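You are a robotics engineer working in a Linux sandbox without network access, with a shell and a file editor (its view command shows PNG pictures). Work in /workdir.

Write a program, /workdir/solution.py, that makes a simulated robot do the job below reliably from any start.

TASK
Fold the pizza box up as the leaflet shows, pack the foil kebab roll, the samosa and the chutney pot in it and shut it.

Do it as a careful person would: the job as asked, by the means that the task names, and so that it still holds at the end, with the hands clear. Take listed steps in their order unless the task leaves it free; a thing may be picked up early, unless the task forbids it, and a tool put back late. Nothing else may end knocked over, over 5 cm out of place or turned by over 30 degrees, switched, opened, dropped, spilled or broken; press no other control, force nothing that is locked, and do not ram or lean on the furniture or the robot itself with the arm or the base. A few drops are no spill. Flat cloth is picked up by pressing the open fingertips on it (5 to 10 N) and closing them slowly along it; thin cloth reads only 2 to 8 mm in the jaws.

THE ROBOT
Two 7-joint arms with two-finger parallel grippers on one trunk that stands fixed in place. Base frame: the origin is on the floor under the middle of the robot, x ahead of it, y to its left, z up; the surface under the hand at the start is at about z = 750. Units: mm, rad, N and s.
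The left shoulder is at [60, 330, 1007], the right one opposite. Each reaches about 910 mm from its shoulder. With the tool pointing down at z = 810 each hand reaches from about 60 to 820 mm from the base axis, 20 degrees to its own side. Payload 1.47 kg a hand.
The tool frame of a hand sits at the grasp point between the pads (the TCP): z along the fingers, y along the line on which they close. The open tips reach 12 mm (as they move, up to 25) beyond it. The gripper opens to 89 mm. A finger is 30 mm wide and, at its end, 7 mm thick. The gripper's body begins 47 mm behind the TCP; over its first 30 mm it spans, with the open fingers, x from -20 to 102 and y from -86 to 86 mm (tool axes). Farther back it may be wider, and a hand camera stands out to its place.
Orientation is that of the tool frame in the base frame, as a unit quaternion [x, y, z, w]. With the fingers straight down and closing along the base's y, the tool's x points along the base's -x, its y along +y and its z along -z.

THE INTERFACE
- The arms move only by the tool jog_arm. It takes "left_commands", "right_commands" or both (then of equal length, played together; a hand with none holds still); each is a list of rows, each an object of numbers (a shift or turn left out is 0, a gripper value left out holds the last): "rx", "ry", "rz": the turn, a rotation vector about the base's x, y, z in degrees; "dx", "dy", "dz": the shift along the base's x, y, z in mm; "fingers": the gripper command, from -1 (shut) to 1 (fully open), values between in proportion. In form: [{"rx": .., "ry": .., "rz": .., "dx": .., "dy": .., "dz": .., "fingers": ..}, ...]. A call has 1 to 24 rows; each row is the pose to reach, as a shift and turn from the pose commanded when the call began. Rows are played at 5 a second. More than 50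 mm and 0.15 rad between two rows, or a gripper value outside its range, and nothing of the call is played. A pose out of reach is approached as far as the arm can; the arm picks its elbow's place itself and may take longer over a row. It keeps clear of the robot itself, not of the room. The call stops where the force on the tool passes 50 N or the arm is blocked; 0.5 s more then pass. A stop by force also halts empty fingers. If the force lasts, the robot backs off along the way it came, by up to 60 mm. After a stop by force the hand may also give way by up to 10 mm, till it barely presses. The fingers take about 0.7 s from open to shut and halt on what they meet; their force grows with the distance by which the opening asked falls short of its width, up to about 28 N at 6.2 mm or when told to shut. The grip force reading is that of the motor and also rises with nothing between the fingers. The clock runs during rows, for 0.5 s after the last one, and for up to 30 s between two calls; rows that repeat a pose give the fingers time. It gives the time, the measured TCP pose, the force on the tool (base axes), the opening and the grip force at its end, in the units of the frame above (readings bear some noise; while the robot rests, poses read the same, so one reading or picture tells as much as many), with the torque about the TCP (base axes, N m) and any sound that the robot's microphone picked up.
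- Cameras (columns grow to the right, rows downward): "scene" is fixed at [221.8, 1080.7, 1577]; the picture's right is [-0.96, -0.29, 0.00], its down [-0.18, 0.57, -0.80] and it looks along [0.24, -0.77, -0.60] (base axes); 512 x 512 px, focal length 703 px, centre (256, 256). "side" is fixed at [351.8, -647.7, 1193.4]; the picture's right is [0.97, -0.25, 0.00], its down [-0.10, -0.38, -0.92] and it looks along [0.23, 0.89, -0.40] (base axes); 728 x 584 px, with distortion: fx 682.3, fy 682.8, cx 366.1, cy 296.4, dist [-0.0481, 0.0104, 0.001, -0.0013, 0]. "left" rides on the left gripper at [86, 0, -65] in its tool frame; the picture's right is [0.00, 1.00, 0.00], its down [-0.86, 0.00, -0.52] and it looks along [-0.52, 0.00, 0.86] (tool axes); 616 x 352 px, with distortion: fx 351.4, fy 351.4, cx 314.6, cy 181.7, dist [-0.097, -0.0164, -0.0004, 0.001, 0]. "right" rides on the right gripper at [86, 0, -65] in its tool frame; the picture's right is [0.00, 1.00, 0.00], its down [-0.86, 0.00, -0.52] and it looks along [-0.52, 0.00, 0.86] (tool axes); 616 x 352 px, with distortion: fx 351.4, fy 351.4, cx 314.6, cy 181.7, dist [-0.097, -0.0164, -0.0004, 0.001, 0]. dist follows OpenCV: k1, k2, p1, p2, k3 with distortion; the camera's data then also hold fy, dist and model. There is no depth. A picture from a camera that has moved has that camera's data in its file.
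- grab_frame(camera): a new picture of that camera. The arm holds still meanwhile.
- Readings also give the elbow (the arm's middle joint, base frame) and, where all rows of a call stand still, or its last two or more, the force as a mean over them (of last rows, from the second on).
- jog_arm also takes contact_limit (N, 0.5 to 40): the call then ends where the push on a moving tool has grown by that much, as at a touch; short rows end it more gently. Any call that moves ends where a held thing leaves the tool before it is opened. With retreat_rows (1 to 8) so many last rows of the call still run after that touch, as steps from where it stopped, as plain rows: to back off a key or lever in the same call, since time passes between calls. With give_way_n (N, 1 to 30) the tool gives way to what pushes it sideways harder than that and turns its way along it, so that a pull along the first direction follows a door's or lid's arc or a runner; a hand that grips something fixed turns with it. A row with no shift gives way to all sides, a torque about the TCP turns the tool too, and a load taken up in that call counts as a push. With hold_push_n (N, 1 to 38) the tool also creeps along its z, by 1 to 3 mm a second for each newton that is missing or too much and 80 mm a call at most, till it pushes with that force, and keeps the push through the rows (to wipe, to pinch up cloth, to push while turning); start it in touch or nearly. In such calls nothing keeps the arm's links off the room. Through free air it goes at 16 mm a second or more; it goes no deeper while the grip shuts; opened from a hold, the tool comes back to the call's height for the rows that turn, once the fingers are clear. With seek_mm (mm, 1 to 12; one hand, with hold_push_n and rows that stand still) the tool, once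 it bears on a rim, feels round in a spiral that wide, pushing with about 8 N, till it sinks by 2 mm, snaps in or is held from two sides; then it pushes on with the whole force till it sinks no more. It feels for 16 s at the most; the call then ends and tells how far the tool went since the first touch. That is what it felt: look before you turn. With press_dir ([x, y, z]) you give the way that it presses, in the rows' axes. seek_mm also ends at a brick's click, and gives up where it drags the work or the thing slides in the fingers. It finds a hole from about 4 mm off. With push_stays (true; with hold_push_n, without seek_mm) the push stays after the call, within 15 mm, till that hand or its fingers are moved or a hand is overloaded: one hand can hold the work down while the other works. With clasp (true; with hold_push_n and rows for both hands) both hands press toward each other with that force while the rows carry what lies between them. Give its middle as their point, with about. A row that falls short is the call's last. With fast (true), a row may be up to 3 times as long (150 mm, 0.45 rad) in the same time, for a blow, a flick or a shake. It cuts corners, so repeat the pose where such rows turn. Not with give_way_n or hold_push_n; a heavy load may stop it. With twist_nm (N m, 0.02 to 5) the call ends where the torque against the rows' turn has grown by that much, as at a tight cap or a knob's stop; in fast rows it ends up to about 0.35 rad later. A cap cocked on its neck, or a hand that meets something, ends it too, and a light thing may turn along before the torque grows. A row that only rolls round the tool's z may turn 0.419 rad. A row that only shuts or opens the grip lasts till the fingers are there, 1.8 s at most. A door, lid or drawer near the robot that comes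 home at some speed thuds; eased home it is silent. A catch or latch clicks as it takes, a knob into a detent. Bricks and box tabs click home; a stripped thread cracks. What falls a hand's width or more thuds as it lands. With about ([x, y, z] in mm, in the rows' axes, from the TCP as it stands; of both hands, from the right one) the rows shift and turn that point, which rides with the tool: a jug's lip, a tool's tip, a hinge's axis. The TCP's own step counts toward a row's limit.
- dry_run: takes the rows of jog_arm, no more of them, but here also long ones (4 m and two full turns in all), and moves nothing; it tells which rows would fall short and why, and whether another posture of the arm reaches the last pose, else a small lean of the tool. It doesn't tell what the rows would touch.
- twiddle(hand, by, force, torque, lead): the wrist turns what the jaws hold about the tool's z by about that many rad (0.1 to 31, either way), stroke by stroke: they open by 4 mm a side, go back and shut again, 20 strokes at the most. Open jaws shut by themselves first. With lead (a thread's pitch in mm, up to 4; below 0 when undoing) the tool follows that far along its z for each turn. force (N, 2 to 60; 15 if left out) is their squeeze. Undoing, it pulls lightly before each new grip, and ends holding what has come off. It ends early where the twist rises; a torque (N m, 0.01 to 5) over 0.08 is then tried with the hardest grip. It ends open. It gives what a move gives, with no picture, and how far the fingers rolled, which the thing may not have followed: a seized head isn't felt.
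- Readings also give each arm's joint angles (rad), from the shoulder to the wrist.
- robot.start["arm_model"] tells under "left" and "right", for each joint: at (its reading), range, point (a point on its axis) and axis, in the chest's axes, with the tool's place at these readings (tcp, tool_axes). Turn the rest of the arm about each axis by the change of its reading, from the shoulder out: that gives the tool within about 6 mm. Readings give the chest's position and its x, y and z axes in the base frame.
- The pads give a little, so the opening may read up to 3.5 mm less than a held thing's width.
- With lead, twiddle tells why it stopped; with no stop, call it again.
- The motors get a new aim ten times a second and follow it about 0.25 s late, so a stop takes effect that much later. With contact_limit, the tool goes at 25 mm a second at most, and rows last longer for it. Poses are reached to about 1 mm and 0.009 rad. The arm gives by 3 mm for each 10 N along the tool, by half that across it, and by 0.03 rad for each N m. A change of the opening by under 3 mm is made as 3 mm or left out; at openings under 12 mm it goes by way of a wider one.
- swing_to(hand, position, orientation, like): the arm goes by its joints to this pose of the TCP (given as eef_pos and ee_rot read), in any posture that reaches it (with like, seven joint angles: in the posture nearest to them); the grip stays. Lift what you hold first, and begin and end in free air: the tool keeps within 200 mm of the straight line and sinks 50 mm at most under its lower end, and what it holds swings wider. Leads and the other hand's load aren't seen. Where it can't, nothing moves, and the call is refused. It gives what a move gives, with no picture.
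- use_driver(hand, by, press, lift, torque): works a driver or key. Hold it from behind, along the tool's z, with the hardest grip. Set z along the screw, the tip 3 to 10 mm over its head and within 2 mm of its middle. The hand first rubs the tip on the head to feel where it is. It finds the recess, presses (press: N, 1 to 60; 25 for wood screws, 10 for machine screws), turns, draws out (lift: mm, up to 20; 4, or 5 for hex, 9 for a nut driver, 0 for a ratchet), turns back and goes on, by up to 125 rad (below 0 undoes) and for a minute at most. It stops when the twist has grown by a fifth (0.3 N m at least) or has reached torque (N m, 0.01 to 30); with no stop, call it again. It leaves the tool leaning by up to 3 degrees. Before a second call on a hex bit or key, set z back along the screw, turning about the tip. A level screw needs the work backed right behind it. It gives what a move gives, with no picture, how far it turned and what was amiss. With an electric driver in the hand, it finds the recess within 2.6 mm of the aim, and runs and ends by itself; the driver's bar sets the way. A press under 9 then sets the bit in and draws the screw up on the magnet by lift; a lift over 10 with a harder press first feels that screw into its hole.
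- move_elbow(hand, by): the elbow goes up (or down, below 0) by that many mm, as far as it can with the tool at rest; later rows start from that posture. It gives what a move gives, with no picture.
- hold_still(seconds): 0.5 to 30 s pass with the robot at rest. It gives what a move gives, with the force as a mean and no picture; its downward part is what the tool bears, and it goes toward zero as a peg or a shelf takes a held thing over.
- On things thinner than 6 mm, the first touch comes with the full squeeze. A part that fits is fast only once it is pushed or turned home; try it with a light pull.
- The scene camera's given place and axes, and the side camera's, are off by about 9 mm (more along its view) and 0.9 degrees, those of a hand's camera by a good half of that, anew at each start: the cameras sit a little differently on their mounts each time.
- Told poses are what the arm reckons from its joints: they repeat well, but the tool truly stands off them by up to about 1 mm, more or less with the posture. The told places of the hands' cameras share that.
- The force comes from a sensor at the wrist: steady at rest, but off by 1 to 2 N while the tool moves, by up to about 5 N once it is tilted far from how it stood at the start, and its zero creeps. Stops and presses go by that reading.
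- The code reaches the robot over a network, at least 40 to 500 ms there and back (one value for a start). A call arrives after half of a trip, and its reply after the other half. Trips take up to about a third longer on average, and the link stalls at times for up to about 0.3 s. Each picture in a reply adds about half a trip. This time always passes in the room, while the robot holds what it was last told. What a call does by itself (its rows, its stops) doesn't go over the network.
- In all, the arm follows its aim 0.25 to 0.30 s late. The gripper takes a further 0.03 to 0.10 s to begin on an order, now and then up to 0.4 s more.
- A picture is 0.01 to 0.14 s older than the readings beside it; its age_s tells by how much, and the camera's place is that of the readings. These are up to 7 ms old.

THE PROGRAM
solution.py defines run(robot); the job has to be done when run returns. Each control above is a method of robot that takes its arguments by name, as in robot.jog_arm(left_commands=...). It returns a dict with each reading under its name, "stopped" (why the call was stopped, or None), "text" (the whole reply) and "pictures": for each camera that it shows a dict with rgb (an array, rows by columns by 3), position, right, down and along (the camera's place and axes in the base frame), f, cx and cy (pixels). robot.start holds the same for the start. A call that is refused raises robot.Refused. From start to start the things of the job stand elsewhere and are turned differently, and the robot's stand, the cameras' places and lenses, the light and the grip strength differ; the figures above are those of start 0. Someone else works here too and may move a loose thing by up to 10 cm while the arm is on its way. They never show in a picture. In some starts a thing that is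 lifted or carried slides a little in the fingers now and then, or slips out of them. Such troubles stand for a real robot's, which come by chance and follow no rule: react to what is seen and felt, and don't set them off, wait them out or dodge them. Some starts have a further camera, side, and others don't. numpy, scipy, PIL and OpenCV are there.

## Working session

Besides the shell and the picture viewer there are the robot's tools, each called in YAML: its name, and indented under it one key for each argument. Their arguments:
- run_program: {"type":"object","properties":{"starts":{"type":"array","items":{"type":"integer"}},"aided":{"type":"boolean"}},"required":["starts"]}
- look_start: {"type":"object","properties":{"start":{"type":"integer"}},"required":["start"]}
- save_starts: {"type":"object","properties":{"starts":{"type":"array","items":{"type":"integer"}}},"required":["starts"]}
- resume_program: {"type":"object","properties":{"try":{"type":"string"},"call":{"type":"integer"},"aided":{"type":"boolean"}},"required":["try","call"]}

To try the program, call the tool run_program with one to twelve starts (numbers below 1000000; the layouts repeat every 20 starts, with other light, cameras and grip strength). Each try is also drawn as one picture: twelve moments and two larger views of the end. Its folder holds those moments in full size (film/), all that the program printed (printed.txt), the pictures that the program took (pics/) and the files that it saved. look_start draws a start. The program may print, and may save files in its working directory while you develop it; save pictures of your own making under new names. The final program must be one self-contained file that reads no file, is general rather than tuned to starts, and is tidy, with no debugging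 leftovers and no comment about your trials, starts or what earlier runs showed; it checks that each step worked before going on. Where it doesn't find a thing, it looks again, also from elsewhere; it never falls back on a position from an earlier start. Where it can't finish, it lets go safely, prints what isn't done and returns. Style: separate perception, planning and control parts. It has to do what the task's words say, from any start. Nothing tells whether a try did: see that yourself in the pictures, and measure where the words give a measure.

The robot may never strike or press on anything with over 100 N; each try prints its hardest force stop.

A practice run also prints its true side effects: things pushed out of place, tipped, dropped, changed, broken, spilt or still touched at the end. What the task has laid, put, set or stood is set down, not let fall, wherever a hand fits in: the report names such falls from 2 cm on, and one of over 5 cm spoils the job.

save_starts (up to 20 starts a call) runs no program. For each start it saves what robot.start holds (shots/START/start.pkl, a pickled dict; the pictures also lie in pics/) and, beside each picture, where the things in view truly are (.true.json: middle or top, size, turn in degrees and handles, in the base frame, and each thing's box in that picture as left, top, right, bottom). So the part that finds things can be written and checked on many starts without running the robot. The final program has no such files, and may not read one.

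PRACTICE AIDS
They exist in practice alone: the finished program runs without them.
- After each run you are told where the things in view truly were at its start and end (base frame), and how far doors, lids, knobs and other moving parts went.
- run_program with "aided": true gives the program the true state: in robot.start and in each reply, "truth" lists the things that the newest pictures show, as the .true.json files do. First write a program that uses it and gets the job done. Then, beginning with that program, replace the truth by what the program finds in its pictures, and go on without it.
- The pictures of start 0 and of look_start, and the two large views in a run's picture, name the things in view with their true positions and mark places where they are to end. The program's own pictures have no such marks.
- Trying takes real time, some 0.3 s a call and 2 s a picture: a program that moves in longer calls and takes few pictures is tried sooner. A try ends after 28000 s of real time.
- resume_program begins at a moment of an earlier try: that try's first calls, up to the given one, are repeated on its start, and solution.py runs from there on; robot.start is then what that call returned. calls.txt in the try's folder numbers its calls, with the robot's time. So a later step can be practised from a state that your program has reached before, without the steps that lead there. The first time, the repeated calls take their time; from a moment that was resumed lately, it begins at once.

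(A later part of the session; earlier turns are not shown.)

```bash
cd /workdir && wc -l src/*.py && cat src/40_planning.py
```

```text
   95 src/10_geometry.py
  237 src/20_models.py
  245 src/30_perception.py
  161 src/35_table.py
  368 src/40_planning.py
  188 src/50_control.py
   93 src/52_watch.py
  305 src/55_skills.py
  389 src/60_job.py
 2081 total


# ======================================================================================
# Planning
# ======================================================================================

HOVER, FOOD_HOVER = 170.0, 150.0      # the fingertips' heights for looks at the box and at a food
NO_SHIFT = np.zeros((1, 3))


@dataclass
class Spot:
    """A place for a hand's fingertips in the box's frame; edge picks a side of the blade."""
    hand: str
    tip: tuple
    heading: float
    lean: float = 0.0
    edge: float = 0.0

    def pose(self, box, gap=0.0):
        axes = pointing_down(box.yaw + self.heading, self.lean)
        return tcp_for(box.at(self.tip), axes, gap, self.edge), axes

    def at_height(self, height):
        return replace(self, tip=(*self.tip[:2], height))


def pin_spot(hand, x, y, lean=25):
    """Where a hand pins the card down, leaning to its own side to leave the other hand room."""
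    return Spot(hand, (x, y, CARD), 90 * SIDE[hand], lean, BLADE)


@dataclass
class Fold:
    """A flap that one hand folds, at a place along its crease, while the other pins the card.

    The pin pushes toward the flap by `brace` of its force. Card springs back, so the flap is
    folded to `over` in order to stay at about `rest`; that hand then leans away from the pin.
    """
    name: str
    along: float
    pin: Spot
    brace: float
    over: float
    rest: float
    lean: float = 0.0

    @property
    def panel(self):
        return PANELS[self.name]

    @property
    def crease(self):
        outward = np.abs(self.panel.outward)
        return self.panel.crease * outward + (X + Y - outward) * self.along

    def spot(self, outward, height=0.0):
        tip = self.crease + outward * self.panel.outward + height * UP
        return Spot(OTHER[self.pin.hand], tip, bearing(*self.panel.outward[:2]), edge=-BLADE)

    def pairs(self):
        """Where the two hands are together: over the card, at the flap's end, and with the flap folded over."""
        length = self.panel.length
        start, end = self.spot(length + 6), self.spot((length - 7) * cos(self.over), (length - 7) * sin(self.over))
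        return [(self.pin.at_height(HOVER), start.at_height(HOVER)), (self.pin, start),
                (self.pin, replace(end, lean=self.lean))]


def side_fold(side, hand):
    """The fold of a side wall while this hand pins the base."""
    return Fold(f"{side} side", -5 * SIDE[hand], pin_spot(hand, 40 * SIDE[side], 5 * SIDE[hand]), 0.27, 159, 93, 10)


# The wings are left leaning outward: pressing on the side walls, they are what keeps the lid shut.
LID_FLAPS = (Fold("right wing", 260, pin_spot("right", -15, 245), 0.28, 98, 49),
             Fold("flap", 0, pin_spot("right", 0, 225), 0.28, 168, 100),
             Fold("left wing", 260, pin_spot("right", 15, 245), 0.28, 98, 49))
END_PINS = {"back": pin_spot("right", 0, -30, 20), "front": pin_spot("left", 0, 20, 18)}
FRONT = Fold("front wall", 0, END_PINS["front"], 0.2, 90, 90)
FAR_PIN = pin_spot("left", 0, 60, 22)      # leaves room for wide open jaws at the front
FRONT_PANELS, FRONT_LENGTH = ("front wall", "wall top", "inner wall"), 111.0
LID_PIN = pin_spot("right", -20, 10, 8)
LID_LENGTH = FLAP_HINGE - LID_HINGE
# Stretches of the lid's way over: the back wall's fold, the lid's, and the fingers' place along the lid.
# As the lid comes upright they bear down along it, which keeps the loose tray from sliding.
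SHUTTING = (((38, 0, 140), (50, 0, 140), (60, 0, 140), (67, 2, 139), (74, 4, 138)),
            ((80, 7, 137), (86, 11, 136), (91, 16, 135.5), (94, 23, 135.5)),
            ((93, 33, 135.5), (92, 45, 135.5)),
            ((91, 58, 135.5), (90, 70, 135.5), (90, 79, 135.5)))
CLASP_END = SHUTTING[-1][-1]


def ear_spot(side, end, angle, clear=0.0):
    """Where a finger stands against the outer face of an ear that is turned by this angle."""
    along, outward = vec(-sin(angle), cos(angle)), vec(cos(angle), sin(angle))
    x, y = vec(94, EAR_HINGE) + 34 * along + (np.abs(outward) @ (14, BLADE) + CARD / 2 + clear) * outward
    sx, sy = -SIDE[side], 1 if end == "back" else -1
    return Spot(OTHER[END_PINS[end].hand], (sx * x, sy * y, 20), 90 * sy)


def wall_spot(side, height=20.0):
    """Where the left hand grips a side wall."""
    return Spot("left", (-SIDE[side] * SIDE_HINGE, 0, height), -90)


def lid_point(back, lid, along, under):
    """A point along the lid and off its inner face, in the box's frame."""
    hinge = vec(0, END_HINGE + (LID_HINGE - END_HINGE) * cos(back), CARD / 2 + (LID_HINGE - END_HINGE) * sin(back))
    return hinge + turn(X, back + lid) @ vec(0, along, under)


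def wing_spot(back, out=0.0, off=0.0):
    """Where the left hand holds the right wing as the back wall stands at this angle."""
    lean = back - 38
    tip = lid_point(back, 0, 95, 20.5) + out * X - off * pointing_down(-90, lean)[:, 2]
    return Spot("left", tip + 86 * X, -90, lean)


def clasp_spot(hand, back, lid, along, half_width=85.5, lift=0.0):
    """Where a finger bears on its wing from outside: the left hand's on the far one."""
    tip = lid_point(back, lid, along, 15) + vec(SIDE[hand] * half_width, 0, lift)
    return Spot(hand, tip, 0 if hand == "left" else 180, 12, -BLADE)


# The outermost places of the two hands together in each stage of the work.
TRAY_WORK = [(FRONT.pin, FRONT.spot(FRONT_LENGTH + 6)),
             *((pin, ear_spot(side, end, angle, 8))
               for side in HANDS for end, pin in END_PINS.items() for angle in (-60, 30))]
LID_WORK = [*(pair for fold in LID_FLAPS for pair in fold.pairs()), (LID_PIN, wing_spot(0)), (LID_PIN, wing_spot(76))]
CLASP_WORK = [tuple(clasp_spot(hand, *place) for hand in HANDS)
              for place in ((26, 0, 140, 128, 70), SHUTTING[1][-1], (*CLASP_END, 105))]


def over(value, limit, scale):
    return np.maximum(0, (value - limit) / scale) ** 2


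@dataclass
class Grip:
    """A hand's hold on a food: the point on the table under the grip, and the tool's axes."""
    hand: str
    point: np.ndarray
    axes: np.ndarray

    def pose(self, gap, lift=0.0, back=0.0):
        """The pose with the lower finger just over the table, lifted, and drawn back along the fingers."""
        low = 3.5 + np.abs(self.axes[2, :2]) @ (BLADE, gap / 2 + 7)
        middle = self.point + UP * (FOOD_HEIGHT / 2 + lift)
        tip = middle + self.axes[:, 2] * ((low - FOOD_HEIGHT / 2) / self.axes[2, 2] - back)
        return tcp_for(tip, self.axes, gap), self.axes

    def hover(self, gap):
        return self.pose(gap, lift=FOOD_HOVER - 55, back=55)


def solid(box, foods):
    """A search tree of points on the box and on the foods, and of all that lies under them."""
    points = np.vstack([box.cloud(), *(food.cloud() for food in foods)])
    layers = [points[points[:, 2] - drop > TABLE + 8] - drop * UP for drop in range(0, 240, 8)]
    return cKDTree(np.unique(np.round(np.vstack(layers) / 4), axis=0) * 4)


class Planner:
    """Chooses where on the table the box is worked on, and how the foods are gripped."""

    # The least distances between the middles of the two arms' links: upper arm (0), forearm (1), wrist (2).
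    APART = {(0, 2): 184, (2, 0): 184, (1, 2): 128, (2, 1): 128, (2, 2): 98}

    def __init__(self, arms, table, shunned=()):
        self.arms, self.table = arms, table
        self.shunned = shunned      # places of the box at which an arm did not get to its work

    def free(self, points):
        return self.table.chart.read(self.table.to_things, points)

    def stretch(self, hand, position, axes):
        """The cost of a tool pose at the edge of the arm's reach or close to an arm's foot."""
        away = position - 247 * axes[:, 2] - self.arms[hand].shoulder
        axial = away @ axes[:, 2]
        wrist = np.hypot(axial, np.sqrt((away ** 2).sum(-1) - axial ** 2) - 76)
        cost = over(wrist, 580, 40) + over(wrist, 625, 4) + over(-wrist, -222, 12)
        for part, arm in itertools.product((vec(110, 0, -76), vec(0, 0, -150)), self.arms.values()):
            cost += over(-np.linalg.norm((position + axes @ part - arm.shoulder)[..., :2], axis=-1), -165, 20)
        return cost

    def card_cost(self, box, shifts=NO_SHIFT):
        """The cost of the box, moved by each of the shifts, touching things or leaving the table."""
        rim = np.vstack(list(box.points("rim").values()))[::3]
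        rim = rim[rim[:, 2] < TABLE + 60]
        nearest = box.at(PANELS["base"].corners)[:, 0].min() + shifts[:, 0]
        return over(-self.free(rim + shifts[:, None]).min(1), -18, 7) + over(self.table.edge + 12, nearest, 5)

    def place_cost(self, box, work, shifts=NO_SHIFT):
        """The cost of doing the work with the box moved by each of the shifts, but for the arms' postures."""
        cost = self.card_cost(box, shifts) + (box.yaw / 30) ** 2 + over(box.x + shifts[:, 0], self.table.edge + 110, 50)
        for place in self.shunned:
            cost += over(-np.linalg.norm(box.origin + shifts - place.origin, axis=1), -45, 12)
        reach, crowd, overhang = [], [], [0 * cost]
        for spot in itertools.chain(*work):
            position, axes = spot.pose(box)
            reach.append(self.stretch(spot.hand, position + shifts, axes))
            if spot.tip[2] < 45:
                crowd.append(over(-self.free(position + 24 * axes[:, 2] + shifts), -38, 8))
                camera = position + axes @ vec(92, 0, -62) + shifts
                overhang.append(over(-self.table.chart.read(self.table.to_clutter, camera), -80, 80))
        return cost + np.max(reach, 0) + np.max(crowd + [0 * cost], 0) + np.sum(overhang, 0)

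    def pair_cost(self, box, pair):
        """The cost of both hands at their spots at once: joints near their ends, arms near each other."""
        arms = [self.arms[spot.hand] for spot in pair]
        postures = [arm.posture(*spot.pose(box)) for arm, spot in zip(arms, pair)]
        if any(joints is None for joints in postures):
            return 30
        first, second = map(Arm.links, arms, postures)
        apart = min(cdist(first[a], second[b]).min() - least for (a, b), least in self.APART.items())
        return over(-apart, 0, 5) + over(-min(map(Arm.room, arms, postures)), -0.3, 0.1)

    def cost(self, box, work):
        return self.place_cost(box, work)[0] + max(self.pair_cost(box, pair) for pair in work)

    def place(self, box, work):
        """The box at the best place for some work; where it is, if that is nearly as good."""
        shifts, yaws = block(self.table.edge + np.arange(100, 220, 8), np.arange(-260, 300, 8), [0]), range(0, 25, 4)
        places = np.vstack([shifts + (0, 0, yaw) for yaw in yaws])
        bounds = np.hstack([self.place_cost(replace(box, x=0, y=0, yaw=yaw), work, shifts) for yaw in yaws])
        best, least = box, self.cost(box, work) - 0.6
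        for _ in range(30):
            if bounds.min() >= least:
                break
            place = places[bounds.argmin()]
            moved = Box(*place, box.folds)
            cost = self.cost(moved, work)
            if cost < least:
                best, least = moved, cost
            bounds[np.linalg.norm((places - place) * [1, 1, 5], axis=1) < 22] = np.inf
        return best

    def first_fold(self, box):
        """The side that is best folded where the blank lies, and the hands for it; after a mishap, the next best."""
        folds = sorted((side_fold(side, hand) for side in HANDS for hand in HANDS),
                       key=lambda fold: self.cost(box, fold.pairs()) + 1.5 * (fold.name == "right side"))
        return folds[len(self.shunned) % len(folds)]

    def route(self, box, goal):
        """Places of the box on a way to the goal that keeps it clear of the things."""
        start, end = vec(box.x, box.y, box.yaw), vec(goal.x, goal.y, goal.yaw)

        def way(via):
            return [Box(*place, box.folds) for a, b in ((start, via), (via, end)) for place in np.linspace(a, b, 6)[1:]]

        def cost(via):
            near = sum(self.card_cost(place)[0] for place in way(via))
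            return near + 0.02 * (norm((via - start) * [1, 1, 4]) + norm((end - via) * [1, 1, 4]))

        vias = [start + (end - start) * shares + aside
                for shares in block((0, 0.5, 1), (0, 0.5, 1), (0, 0.5, 1)) for aside in (0, 40 * Y)]
        return way(min(vias, key=cost))

    def grip_cost(self, grip, gap, obstacles, lift=0.0):
        position, axes = grip.pose(gap, lift)
        points = position + hand_points(gap) @ axes.T
        clearance = obstacles.query(points, distance_upper_bound=20)[0].min()
        clutter = self.table.chart.read(self.table.to_clutter, points).min()
        return (self.stretch(grip.hand, position, axes) / 3 + over(-clearance, -12, 4) + over(-clutter, -25, 20)
                + (axes[2, 1] / 0.22) ** 2 + (axes[2, 0] / 0.6) ** 2)

    def joint_cost(self, hand, poses):
        """The cost of joints near their ends as an arm goes from pose to pose without a change of posture."""
        arm = self.arms[hand]
        postures = [arm.posture(*poses[0])]
        for pose in poses[1:]:
            postures.append(None if postures[-1] is None else arm.solve(*pose, postures[0][2]))
        if postures[-1] is None or np.abs(np.diff(postures, axis=0)).max() > 2.6:
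            return 30
        return over(-min(map(arm.room, postures)), -0.35, 0.15)

    def grips(self, food, lean_step=4):
        """The ways to grip a food, with the hand upright or leaning toward the robot."""
        for hand, heading in itertools.product(HANDS, food.yaw + np.arange(0, 360, food.kind.grip_step)):
            across = turn(UP, heading)[:, 1]
            spread = (food.outline() - food.centre) @ across
            point = food.centre + across * (spread.min() + spread.max()) / 2
            yield Grip(hand, point, pointing_down(heading))
            for lean, way in itertools.product(range(lean_step, 33, lean_step), (X, food.centre - self.arms[hand].shoulder)):
                yield Grip(hand, point, turn(np.cross(way, UP), lean) @ pointing_down(heading))

    def berth(self, kind, box, others):
        """The food's own place in the box, or the nearest one that the others leave free."""
        shifts = block(np.arange(-80, 81, 5), np.arange(-80, 81, 5), [0])
        places = [Food(kind, box.at(vec(*kind.berth, CARD) + shift), box.yaw + 90) for shift in shifts]
        taken = cKDTree(np.vstack([box.points("rim", ["base"])["base"], *(other.cloud() for other in others)])[:, :2])

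        def cost(place):
            room = taken.query(place.spine()[:, :2])[0].min() - kind.width / 2
            return over(-room, -14, 4) + norm(box.local(place.centre)[:2] - kind.berth) / 25

        return min((place for place in places if place.lies_in(box)), key=cost).centre

    def carriage(self, take, put, box):
        """The points over which a food is carried round the raised lid, and how high."""
        cloud = box.cloud()

        def height(way):
            path = np.vstack([np.linspace(a, b, 16) for a, b in zip(way, way[1:])])
            return cloud[cKDTree(path[:, :2]).query(cloud[:, :2])[0] < 60, 2].max() - TABLE + 18

        beside = [box.at((x, box.local(put.point)[1], 0)) for x in (-185, 185)]
        ways = [(take.point, via, put.point) for via in ((take.point + put.point) / 2, *beside)]
        way = min(ways, key=lambda way: height(way) + 0.05 * (norm(way[1] - way[0]) + norm(way[2] - way[1])))
        return [replace(take, point=way[0]), replace(take, point=way[1]), put], max(height(way), WALL + 21)

    def transfer(self, food, box, others, like=None):
        """The grip with which to take a food, and the one in which that sets it down in the box."""
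        kind, obstacles = food.kind, solid(box, others)

        def take_cost(grip):
            changed = like is not None and (grip.hand != like.hand or norm(turn_between(grip.axes, like.axes)) > 0.28)
            return self.grip_cost(grip, kind.wide, obstacles) + 2 * changed

        takes = sorted(((take_cost(grip), grip) for grip in self.grips(food)), key=lambda pair: pair[0])
        turns = wrap(box.yaw + 90 - food.yaw + np.arange(0, 360, 180 if kind.period == 180 else 30))
        berth = self.berth(kind, box, others)
        plans = []
        for (cost, take), angle in itertools.product(takes[:80], turns[np.abs(turns) <= 120]):
            spin = turn(UP, angle)
            put = Grip(take.hand, berth + spin @ (take.point - food.centre), spin @ take.axes)
            plans.append((cost + self.grip_cost(put, kind.width + 12, obstacles) + (angle / 110) ** 2, take, put))
        best, least = None, 30
        for cost, take, put in sorted(plans, key=lambda plan: plan[0]):
            if cost >= least:
                break
            cost += self.joint_cost(take.hand, [take.hover(kind.wide), take.pose(kind.wide),
                                                put.pose(kind.width, WALL + 21), put.pose(kind.width)])
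            if cost < least:
                best, least = (take, put), cost
        if best is None:
            raise Setback(f"there is no way to grip the {kind.name}")
        return best

    def slide(self, food, box, others):
        """For a food that is hard to grip: a fingertip's hold on its top, and the shift to a better place."""
        obstacles = solid(box, others)

        def ease(place):
            return min(self.grip_cost(grip, food.kind.wide, obstacles) for grip in self.grips(place, 8))

        def room(place):
            spine = place.spine() + 15 * UP
            nearest = np.minimum(obstacles.query(spine)[0], self.table.chart.read(self.table.to_clutter, spine))
            return nearest.min() - food.kind.width / 2

        best, least = None, ease(food) - 2.5
        for length, heading in itertools.product((20, 35, 50), range(0, 360, 30)):
            shift = length * turn(UP, heading)[:, 0]
            way = [replace(food, centre=food.centre + shift * k) for k in np.linspace(0.2, 1, 5)]
            if least > length / 50 and min(map(room, way)) > min(room(food) - 1, 8):
                cost = ease(way[-1]) + length / 50
                if cost < least:
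                    best, least = shift, cost
        if best is None:
            return None

        def press_cost(grip):
            ends = [grip, replace(grip, point=grip.point + best)]
            return (max(self.grip_cost(end, 0, obstacles, FOOD_HEIGHT) for end in ends)
                    + self.joint_cost(grip.hand, [grip.hover(0), *(end.pose(0, FOOD_HEIGHT) for end in ends)]))

        return min((replace(grip, point=food.centre) for grip in self.grips(food, 8)), key=press_cost), best
```

```bash
cd /workdir && cat t19.py
```

```text
from dev_load import *
import re,time,sys
def planner(s):
    t=Table.__new__(Table); t.chart=Chart((150,-600),(950,800),2.5); t.edge=s['table'][0]
    t.to_clutter,t.to_things=(np.float32(ndimage.distance_transform_edt(m==0)*2.5) for m in s['table'][1:])
    return Planner({h:Arm(h,s['arm']) for h in HANDS},t)
TRAY={n:90 for n in PANELS if n.endswith(("side", "ear", "front wall", "wall top", "inner wall"))}
def one(d):
    D=pickle.load(open(d+'/dev.pkl','rb')); s=pickle.loads(list(D['states'].values())[1])
    P=planner(s); box=Box(*s['box']); t0=time.time(); f=P.first_fold(box)
    other='left' if f.name=='right side' else 'right'
    def show(b,w): return f"({b.x:.0f},{b.y:.0f},{b.yaw:.0f}) {P.place_cost(b,w)[0]:.1f}+{max(P.pair_cost(b,p) for p in w):.1f}"
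    out=[d[5:],f'e{P.table.edge:.0f}',show(box,f.pairs()),f.name[0]+f.pin.hand[0]]
    w=TRAY_WORK+side_fold(other,other).pairs(); g=P.place(box.folded({f.name:90}),w); out+=['T',show(g,w)]
    g=P.place(g.folded(TRAY),LID_WORK); out+=['L',show(g,LID_WORK)]
    g=P.place(g.folded({'back wall':26,'flap':100,'left wing':48,'right wing':48}),CLASP_WORK); out+=['C',show(g,CLASP_WORK),f'{time.time()-t0:.0f}s']
    return ' '.join(out)
if __name__=='__main__':
    from multiprocessing import Pool
    print('\n'.join(Pool(6).map(one,sorted({int(d.split('start')[1])%20:d for d in sorted(glob.glob('runs/06[34]_start*')+glob.glob('runs/07[15]_start*'))}.values(),key=lambda d:int(d.split('start')[1])%20))))
```

```bash
cd /workdir && cat src/50_control.py src/52_watch.py
```

```text
# ======================================================================================
# Control
# ======================================================================================

class Rig:
    """The two arms: their readings, their commanded poses and the plain moves."""

    MOST_ROWS, MOST_TURN = 24, 0.13
    CLEAR = TABLE + 190
    PARKING = {"left": vec(330, 330, 1080), "right": vec(330, -270, 1080)}

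    def __init__(self, robot):
        self.robot = robot
        self.reading = robot.start
        self.arms = {hand: Arm(hand, robot.start) for hand in HANDS}
        self.aim = {hand: self.pose(hand) for hand in HANDS}
        self.pressing = {}
        self.clicks = 0
        self.laden = False

    def pose(self, hand):
        return vec(*self.reading[f"{hand}_eef_pos"]), Rotation.from_quat(self.reading[f"{hand}_ee_rot"]).as_matrix()

    def force(self, hand):
        return vec(*self.reading[f"{hand}_ft_force"])

    def gap(self, hand):
        return self.reading[f"{hand}_finger_gap"]

    def squeeze(self, hand):
        return self.reading[f"{hand}_gripper_force"]

    def joints(self, hand):
        return vec(*self.reading[f"{hand}_joint angles"])

    def outward(self, hand):
        """The level way from the shoulder. As the joints give, a push down skids this way, and the reverse."""
        return unit((self.aim[hand][0] - self.arms[hand].shoulder) * [1, 1, 0])

    def call(self, control, **arguments):
        try:
            return getattr(self.robot, control)(**arguments)
        except self.robot.Refused as refusal:
            raise OutOfReach(f"{control} was refused: {refusal}") from None

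    def act(self, control, **arguments):
        self.reading = self.call(control, **arguments)
        self.clicks += self.reading["text"].count("click")

    def wait(self, seconds):
        self.act("hold_still", seconds=seconds)

    def picture(self, hand):
        return self.call("grab_frame", camera=hand)["pictures"][hand]

    def play(self, rows, gap=None, **options):
        """Play {hand: [pose, ...]}, one pose a row."""
        done, total = 0, len(next(iter(rows.values())))
        while done < total:
            part = {hand: poses[done:done + self.MOST_ROWS] for hand, poses in rows.items()}
            commands = {f"{hand}_commands": [self.row(hand, pose, gap) for pose in poses]
                        for hand, poses in part.items()}
            self.act("jog_arm", **commands, **options)
            stopped, short = self.reading["stopped"], "out of reach" in self.reading["text"]
            for hand, poses in part.items():
                self.aim[hand] = self.pose(hand) if stopped or short else poses[-1]
                if short and norm(self.pose(hand)[0] - poses[-1][0]) > 10:
                    raise OutOfReach(f"the {hand} hand fell short of its aim")
            if not stopped:
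                done += self.MOST_ROWS
            elif "left the tool" in stopped and not self.laden:
                hand, poses = next(iter(part.items()))
                done += int(np.argmin([norm(pose[0] - self.aim[hand][0]) for pose in poses]))
            else:
                self.pressing.clear()
                self.aim = {hand: self.pose(hand) for hand in HANDS}
                raise (Slip if "left the tool" in stopped else OutOfReach if "blocked" in stopped else Setback)(stopped)

    def row(self, hand, pose, gap):
        position, axes = self.aim[hand]
        values = np.r_[pose[0] - position, np.degrees(turn_between(axes, pose[1]))]
        row = dict(zip(("dx", "dy", "dz", "rx", "ry", "rz"), map(float, values)))
        if gap is not None:
            row["fingers"] = float(np.clip(2 * gap / OPEN - 1, -1, 1))
        return row

    def move_both(self, paths, step=40, gap=None, **options):
        """Go straight from pose to pose along {hand: [pose, ...]}, at most step mm a row."""
        rows = {hand: [] for hand in paths}
        last = {hand: self.aim[hand] for hand in paths}
        for stage in zip(*paths.values()):
            legs = {hand: (pose[0] - last[hand][0], turn_between(last[hand][1], pose[1]))
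                    for hand, pose in zip(paths, stage)}
            count = int(max(max(norm(shift) / step, norm(spin) / self.MOST_TURN) for shift, spin in legs.values())) + 1
            for hand, (shift, spin) in legs.items():
                position, axes = last[hand]
                rows[hand] += [(position + shift * k, Rotation.from_rotvec(spin * k).as_matrix() @ axes)
                               for k in np.arange(1, count + 1) / count]
                last[hand] = rows[hand][-1]
        self.play(rows, gap, **options)

    def move(self, hand, *poses, step=40, gap=None, **options):
        self.move_both({hand: poses}, step, gap, **options)

    def lower(self, hand, pose):
        """Come down on a pose ever more slowly, and stop at any touch over the last stretch."""
        position, axes = pose
        top, near, close = ((position + UP * min(self.aim[hand][0][2] - position[2], height), axes)
                            for height in (np.inf, 90, 32))
        self.move(hand, top, near)
        self.move(hand, close, step=15, contact_limit=7)
        self.move(hand, pose, step=2.5, contact_limit=6)

    def shift(self, hand, by, step=40, gap=None):
        position, axes = self.aim[hand]
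        self.move(hand, (position + by, axes), step=step, gap=gap)

    def set_gap(self, hand, gap):
        self.play({hand: [self.aim[hand]]}, gap)

    def grip_card(self, hand):
        self.set_gap(hand, 0)
        if not 1.2 < self.gap(hand) < 6:
            raise Setback("the card is not in the fingers")

    def let_go(self, hand):
        """Unless the jaws are shut on nothing, open them until they are well clear of what they hold."""
        touching = self.gap(hand) > 1.2
        while touching and self.gap(hand) < OPEN - 4:
            before, touching = self.gap(hand), self.squeeze(hand) > 1
            self.set_gap(hand, before + 14)
            touching = touching and self.gap(hand) > before + 5

    def rise(self, hand, height, gap=None):
        if self.aim[hand][0][2] < height - 1:
            self.shift(hand, UP * (height - self.aim[hand][0][2]), gap=gap)

    def swing(self, hand, pose):
        """Go by the joints to a pose, arriving in a posture with room to work."""
        joints = self.arms[hand].posture(*pose)
        if joints is None:
            raise OutOfReach(f"the {hand} hand cannot reach {pose[0].round()}")
        self.act("swing_to", hand=hand, position=pose[0].tolist(), like=joints.tolist(),
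                 orientation=Rotation.from_matrix(pose[1]).as_quat().tolist())
        self.aim[hand] = self.pose(hand)
        if self.reading["stopped"]:
            raise Setback(self.reading["stopped"])

    def park(self, hand):
        if norm(self.aim[hand][0] - self.PARKING[hand]) > 20:
            self.rise(hand, self.CLEAR)
            self.swing(hand, (self.PARKING[hand], pointing_down(90 * SIDE[hand])))

    def bring(self, poses):
        """Bring the given hands to their poses in free air, and park a hand that has none."""
        for hand in HANDS:
            self.rise(hand, self.CLEAR)
        if max(map(self.gap, HANDS)) > 1:
            self.play({hand: [self.aim[hand]] for hand in HANDS}, 0)
        for hand in HANDS:
            if hand not in poses or len(poses) > 1:
                self.park(hand)
        for hand, pose in poses.items():
            self.swing(hand, pose)

    def pin(self, hand, force, brace):
        """Press down with the fingertips and keep pressing while the other hand works."""
        push, outward = brace - UP, self.outward(hand)
        aside = np.cross(UP, outward) * SIDE[hand]
        # The arm is softer along its reach than across it: the way to press is not that of the push.
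        way = unit(-UP + outward * (0.72 * push @ outward - 0.45) + aside * (1.6 * push @ aside - 0.08))
        try:
            self.play({hand: [self.aim[hand]] * 10}, hold_push_n=float(min(38, force * push @ way)),
                      push_stays=True, press_dir=way.tolist())
        except OutOfReach:
            if force < 30:
                raise
            return self.pin(hand, 0.88 * force, brace)      # stretched far out, the arm gives too much
        self.pressing[hand] = way

    def unpin(self, hand):
        way = self.pressing.pop(hand, None)
        if way is not None:
            position, axes = self.aim[hand]
            self.move(hand, (position - way * 34, axes), (position - way * 34 + UP * 14, axes), step=7.5)
            self.aim[hand] = self.pose(hand)



class Watch:
    """What is known of the box, the foods and the table, and the looks that keep it up to date."""

    # For the left and the right hand: the TCP's x, y and z, the heading and the lean.
    LOOKOUTS = (((310, 230, 1120, 160, 0), (310, -190, 1120, -160, 0)),
                ((640, 200, 1090, 0, -25), (640, -110, 1090, 0, -25)),
                ((520, 330, 1090, 90, 0), (520, -230, 1090, -90, 0)))
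    FOOD_AREA = (300, -420), (900, 520)
    SURE, LIKE = 0.62, 0.3     # the least share of outline on edges, and the least score of a food

    def __init__(self, rig):
        self.rig = rig
        self.cameras = {}
        self.box = Box()
        self.loose = []         # the creases whose angles are read from the pictures
        self.foods = {}
        self.table = None

    def shot(self, hand, picture=None):
        other = OTHER[hand]
        arm = self.rig.arms[other].spheres(self.rig.joints(other))
        return hand, picture or self.rig.picture(hand), self.rig.gap(hand), arm

    def view(self, hand, picture, gap, other_arm):
        return View(picture, self.cameras[hand], gap, other_arm)

    def views(self, *hands):
        return [self.view(*self.shot(hand)) for hand in hands]

    def look_round(self):
        shots = []
        for hand in HANDS:
            self.rig.rise(hand, self.rig.CLEAR)
        self.rig.play({hand: [self.rig.aim[hand]] for hand in HANDS}, 0)
        for pair in self.LOOKOUTS:
            for hand, (*position, heading, lean) in zip(HANDS, pair):
                self.rig.swing(hand, (vec(*position), pointing_down(heading, lean)))
            shots += [self.shot(hand) for hand in HANDS]
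        return shots

    def survey(self):
        """Find the flat blank, trim the cameras on it, and chart the foods and the table."""
        shots = [self.shot(hand) for hand in HANDS] + self.look_round()
        self.cameras = {hand: Camera(white_of([shot[1] for shot in shots if shot[0] == hand])) for hand in HANDS}
        views = [self.view(*shot) for shot in shots]
        self.box, sureness = fit_box(views, search_box(views, Box()), calibrate=True, spans=(16, 12, 8, 5, 3, 3))
        if sureness < 0.75:
            raise Setback("the blank was not found")
        self.chart(views)

    def chart(self, views):
        found = [find_food(kind, views, *self.FOOD_AREA, 2.5) for kind in KINDS]
        self.foods.update({food.kind.name: food for food in found if food.score > self.LIKE})
        self.table = Table(views, self.box, [food for food in self.foods.values() if not food.lies_in(self.box)])

    def find_again(self):
        """Look from all round for the box and the foods."""
        views = [self.view(*shot) for shot in self.look_round()]
        self.follow(views, doubt=self.loose)
        self.chart(views)

    def follow(self, views, doubt=()):
        """Fit the box to new views, reading afresh the creases in doubt; gives how far it has moved."""
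        box, sureness = fit_box(views, self.box, self.loose)
        if sureness < self.SURE:
            other = fit_box(views, search_box(views, self.box), self.loose)
            box, sureness = max((box, sureness), other, key=lambda fit: sum(view.match(fit[0]) for view in views))
        if doubt:
            for name in doubt:
                box = box.folded({name: read_fold(views, box, name)})
            box, sureness = fit_box(views, box, self.loose)
        if sureness < self.SURE - 0.15:
            raise Setback("the box was not made out")
        moved, self.box = box.apart(self.box), box
        return moved

    def expect(self, folds):
        self.box = self.box.folded(folds)
        self.loose += [name for name in folds if name not in self.loose]

    def lock(self, folds):
        self.box = self.box.folded(folds)
        self.loose = [name for name in self.loose if name not in folds]

    def spot_food(self, kind, views, near, radius):
        """The food, if the views show it within the radius of a point."""
        food = find_food(kind, views, near[:2] - radius, near[:2] + radius, 1.5, self.table)
        if food.score < self.LIKE:
            return None
        self.foods[kind.name] = food
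        return food
```

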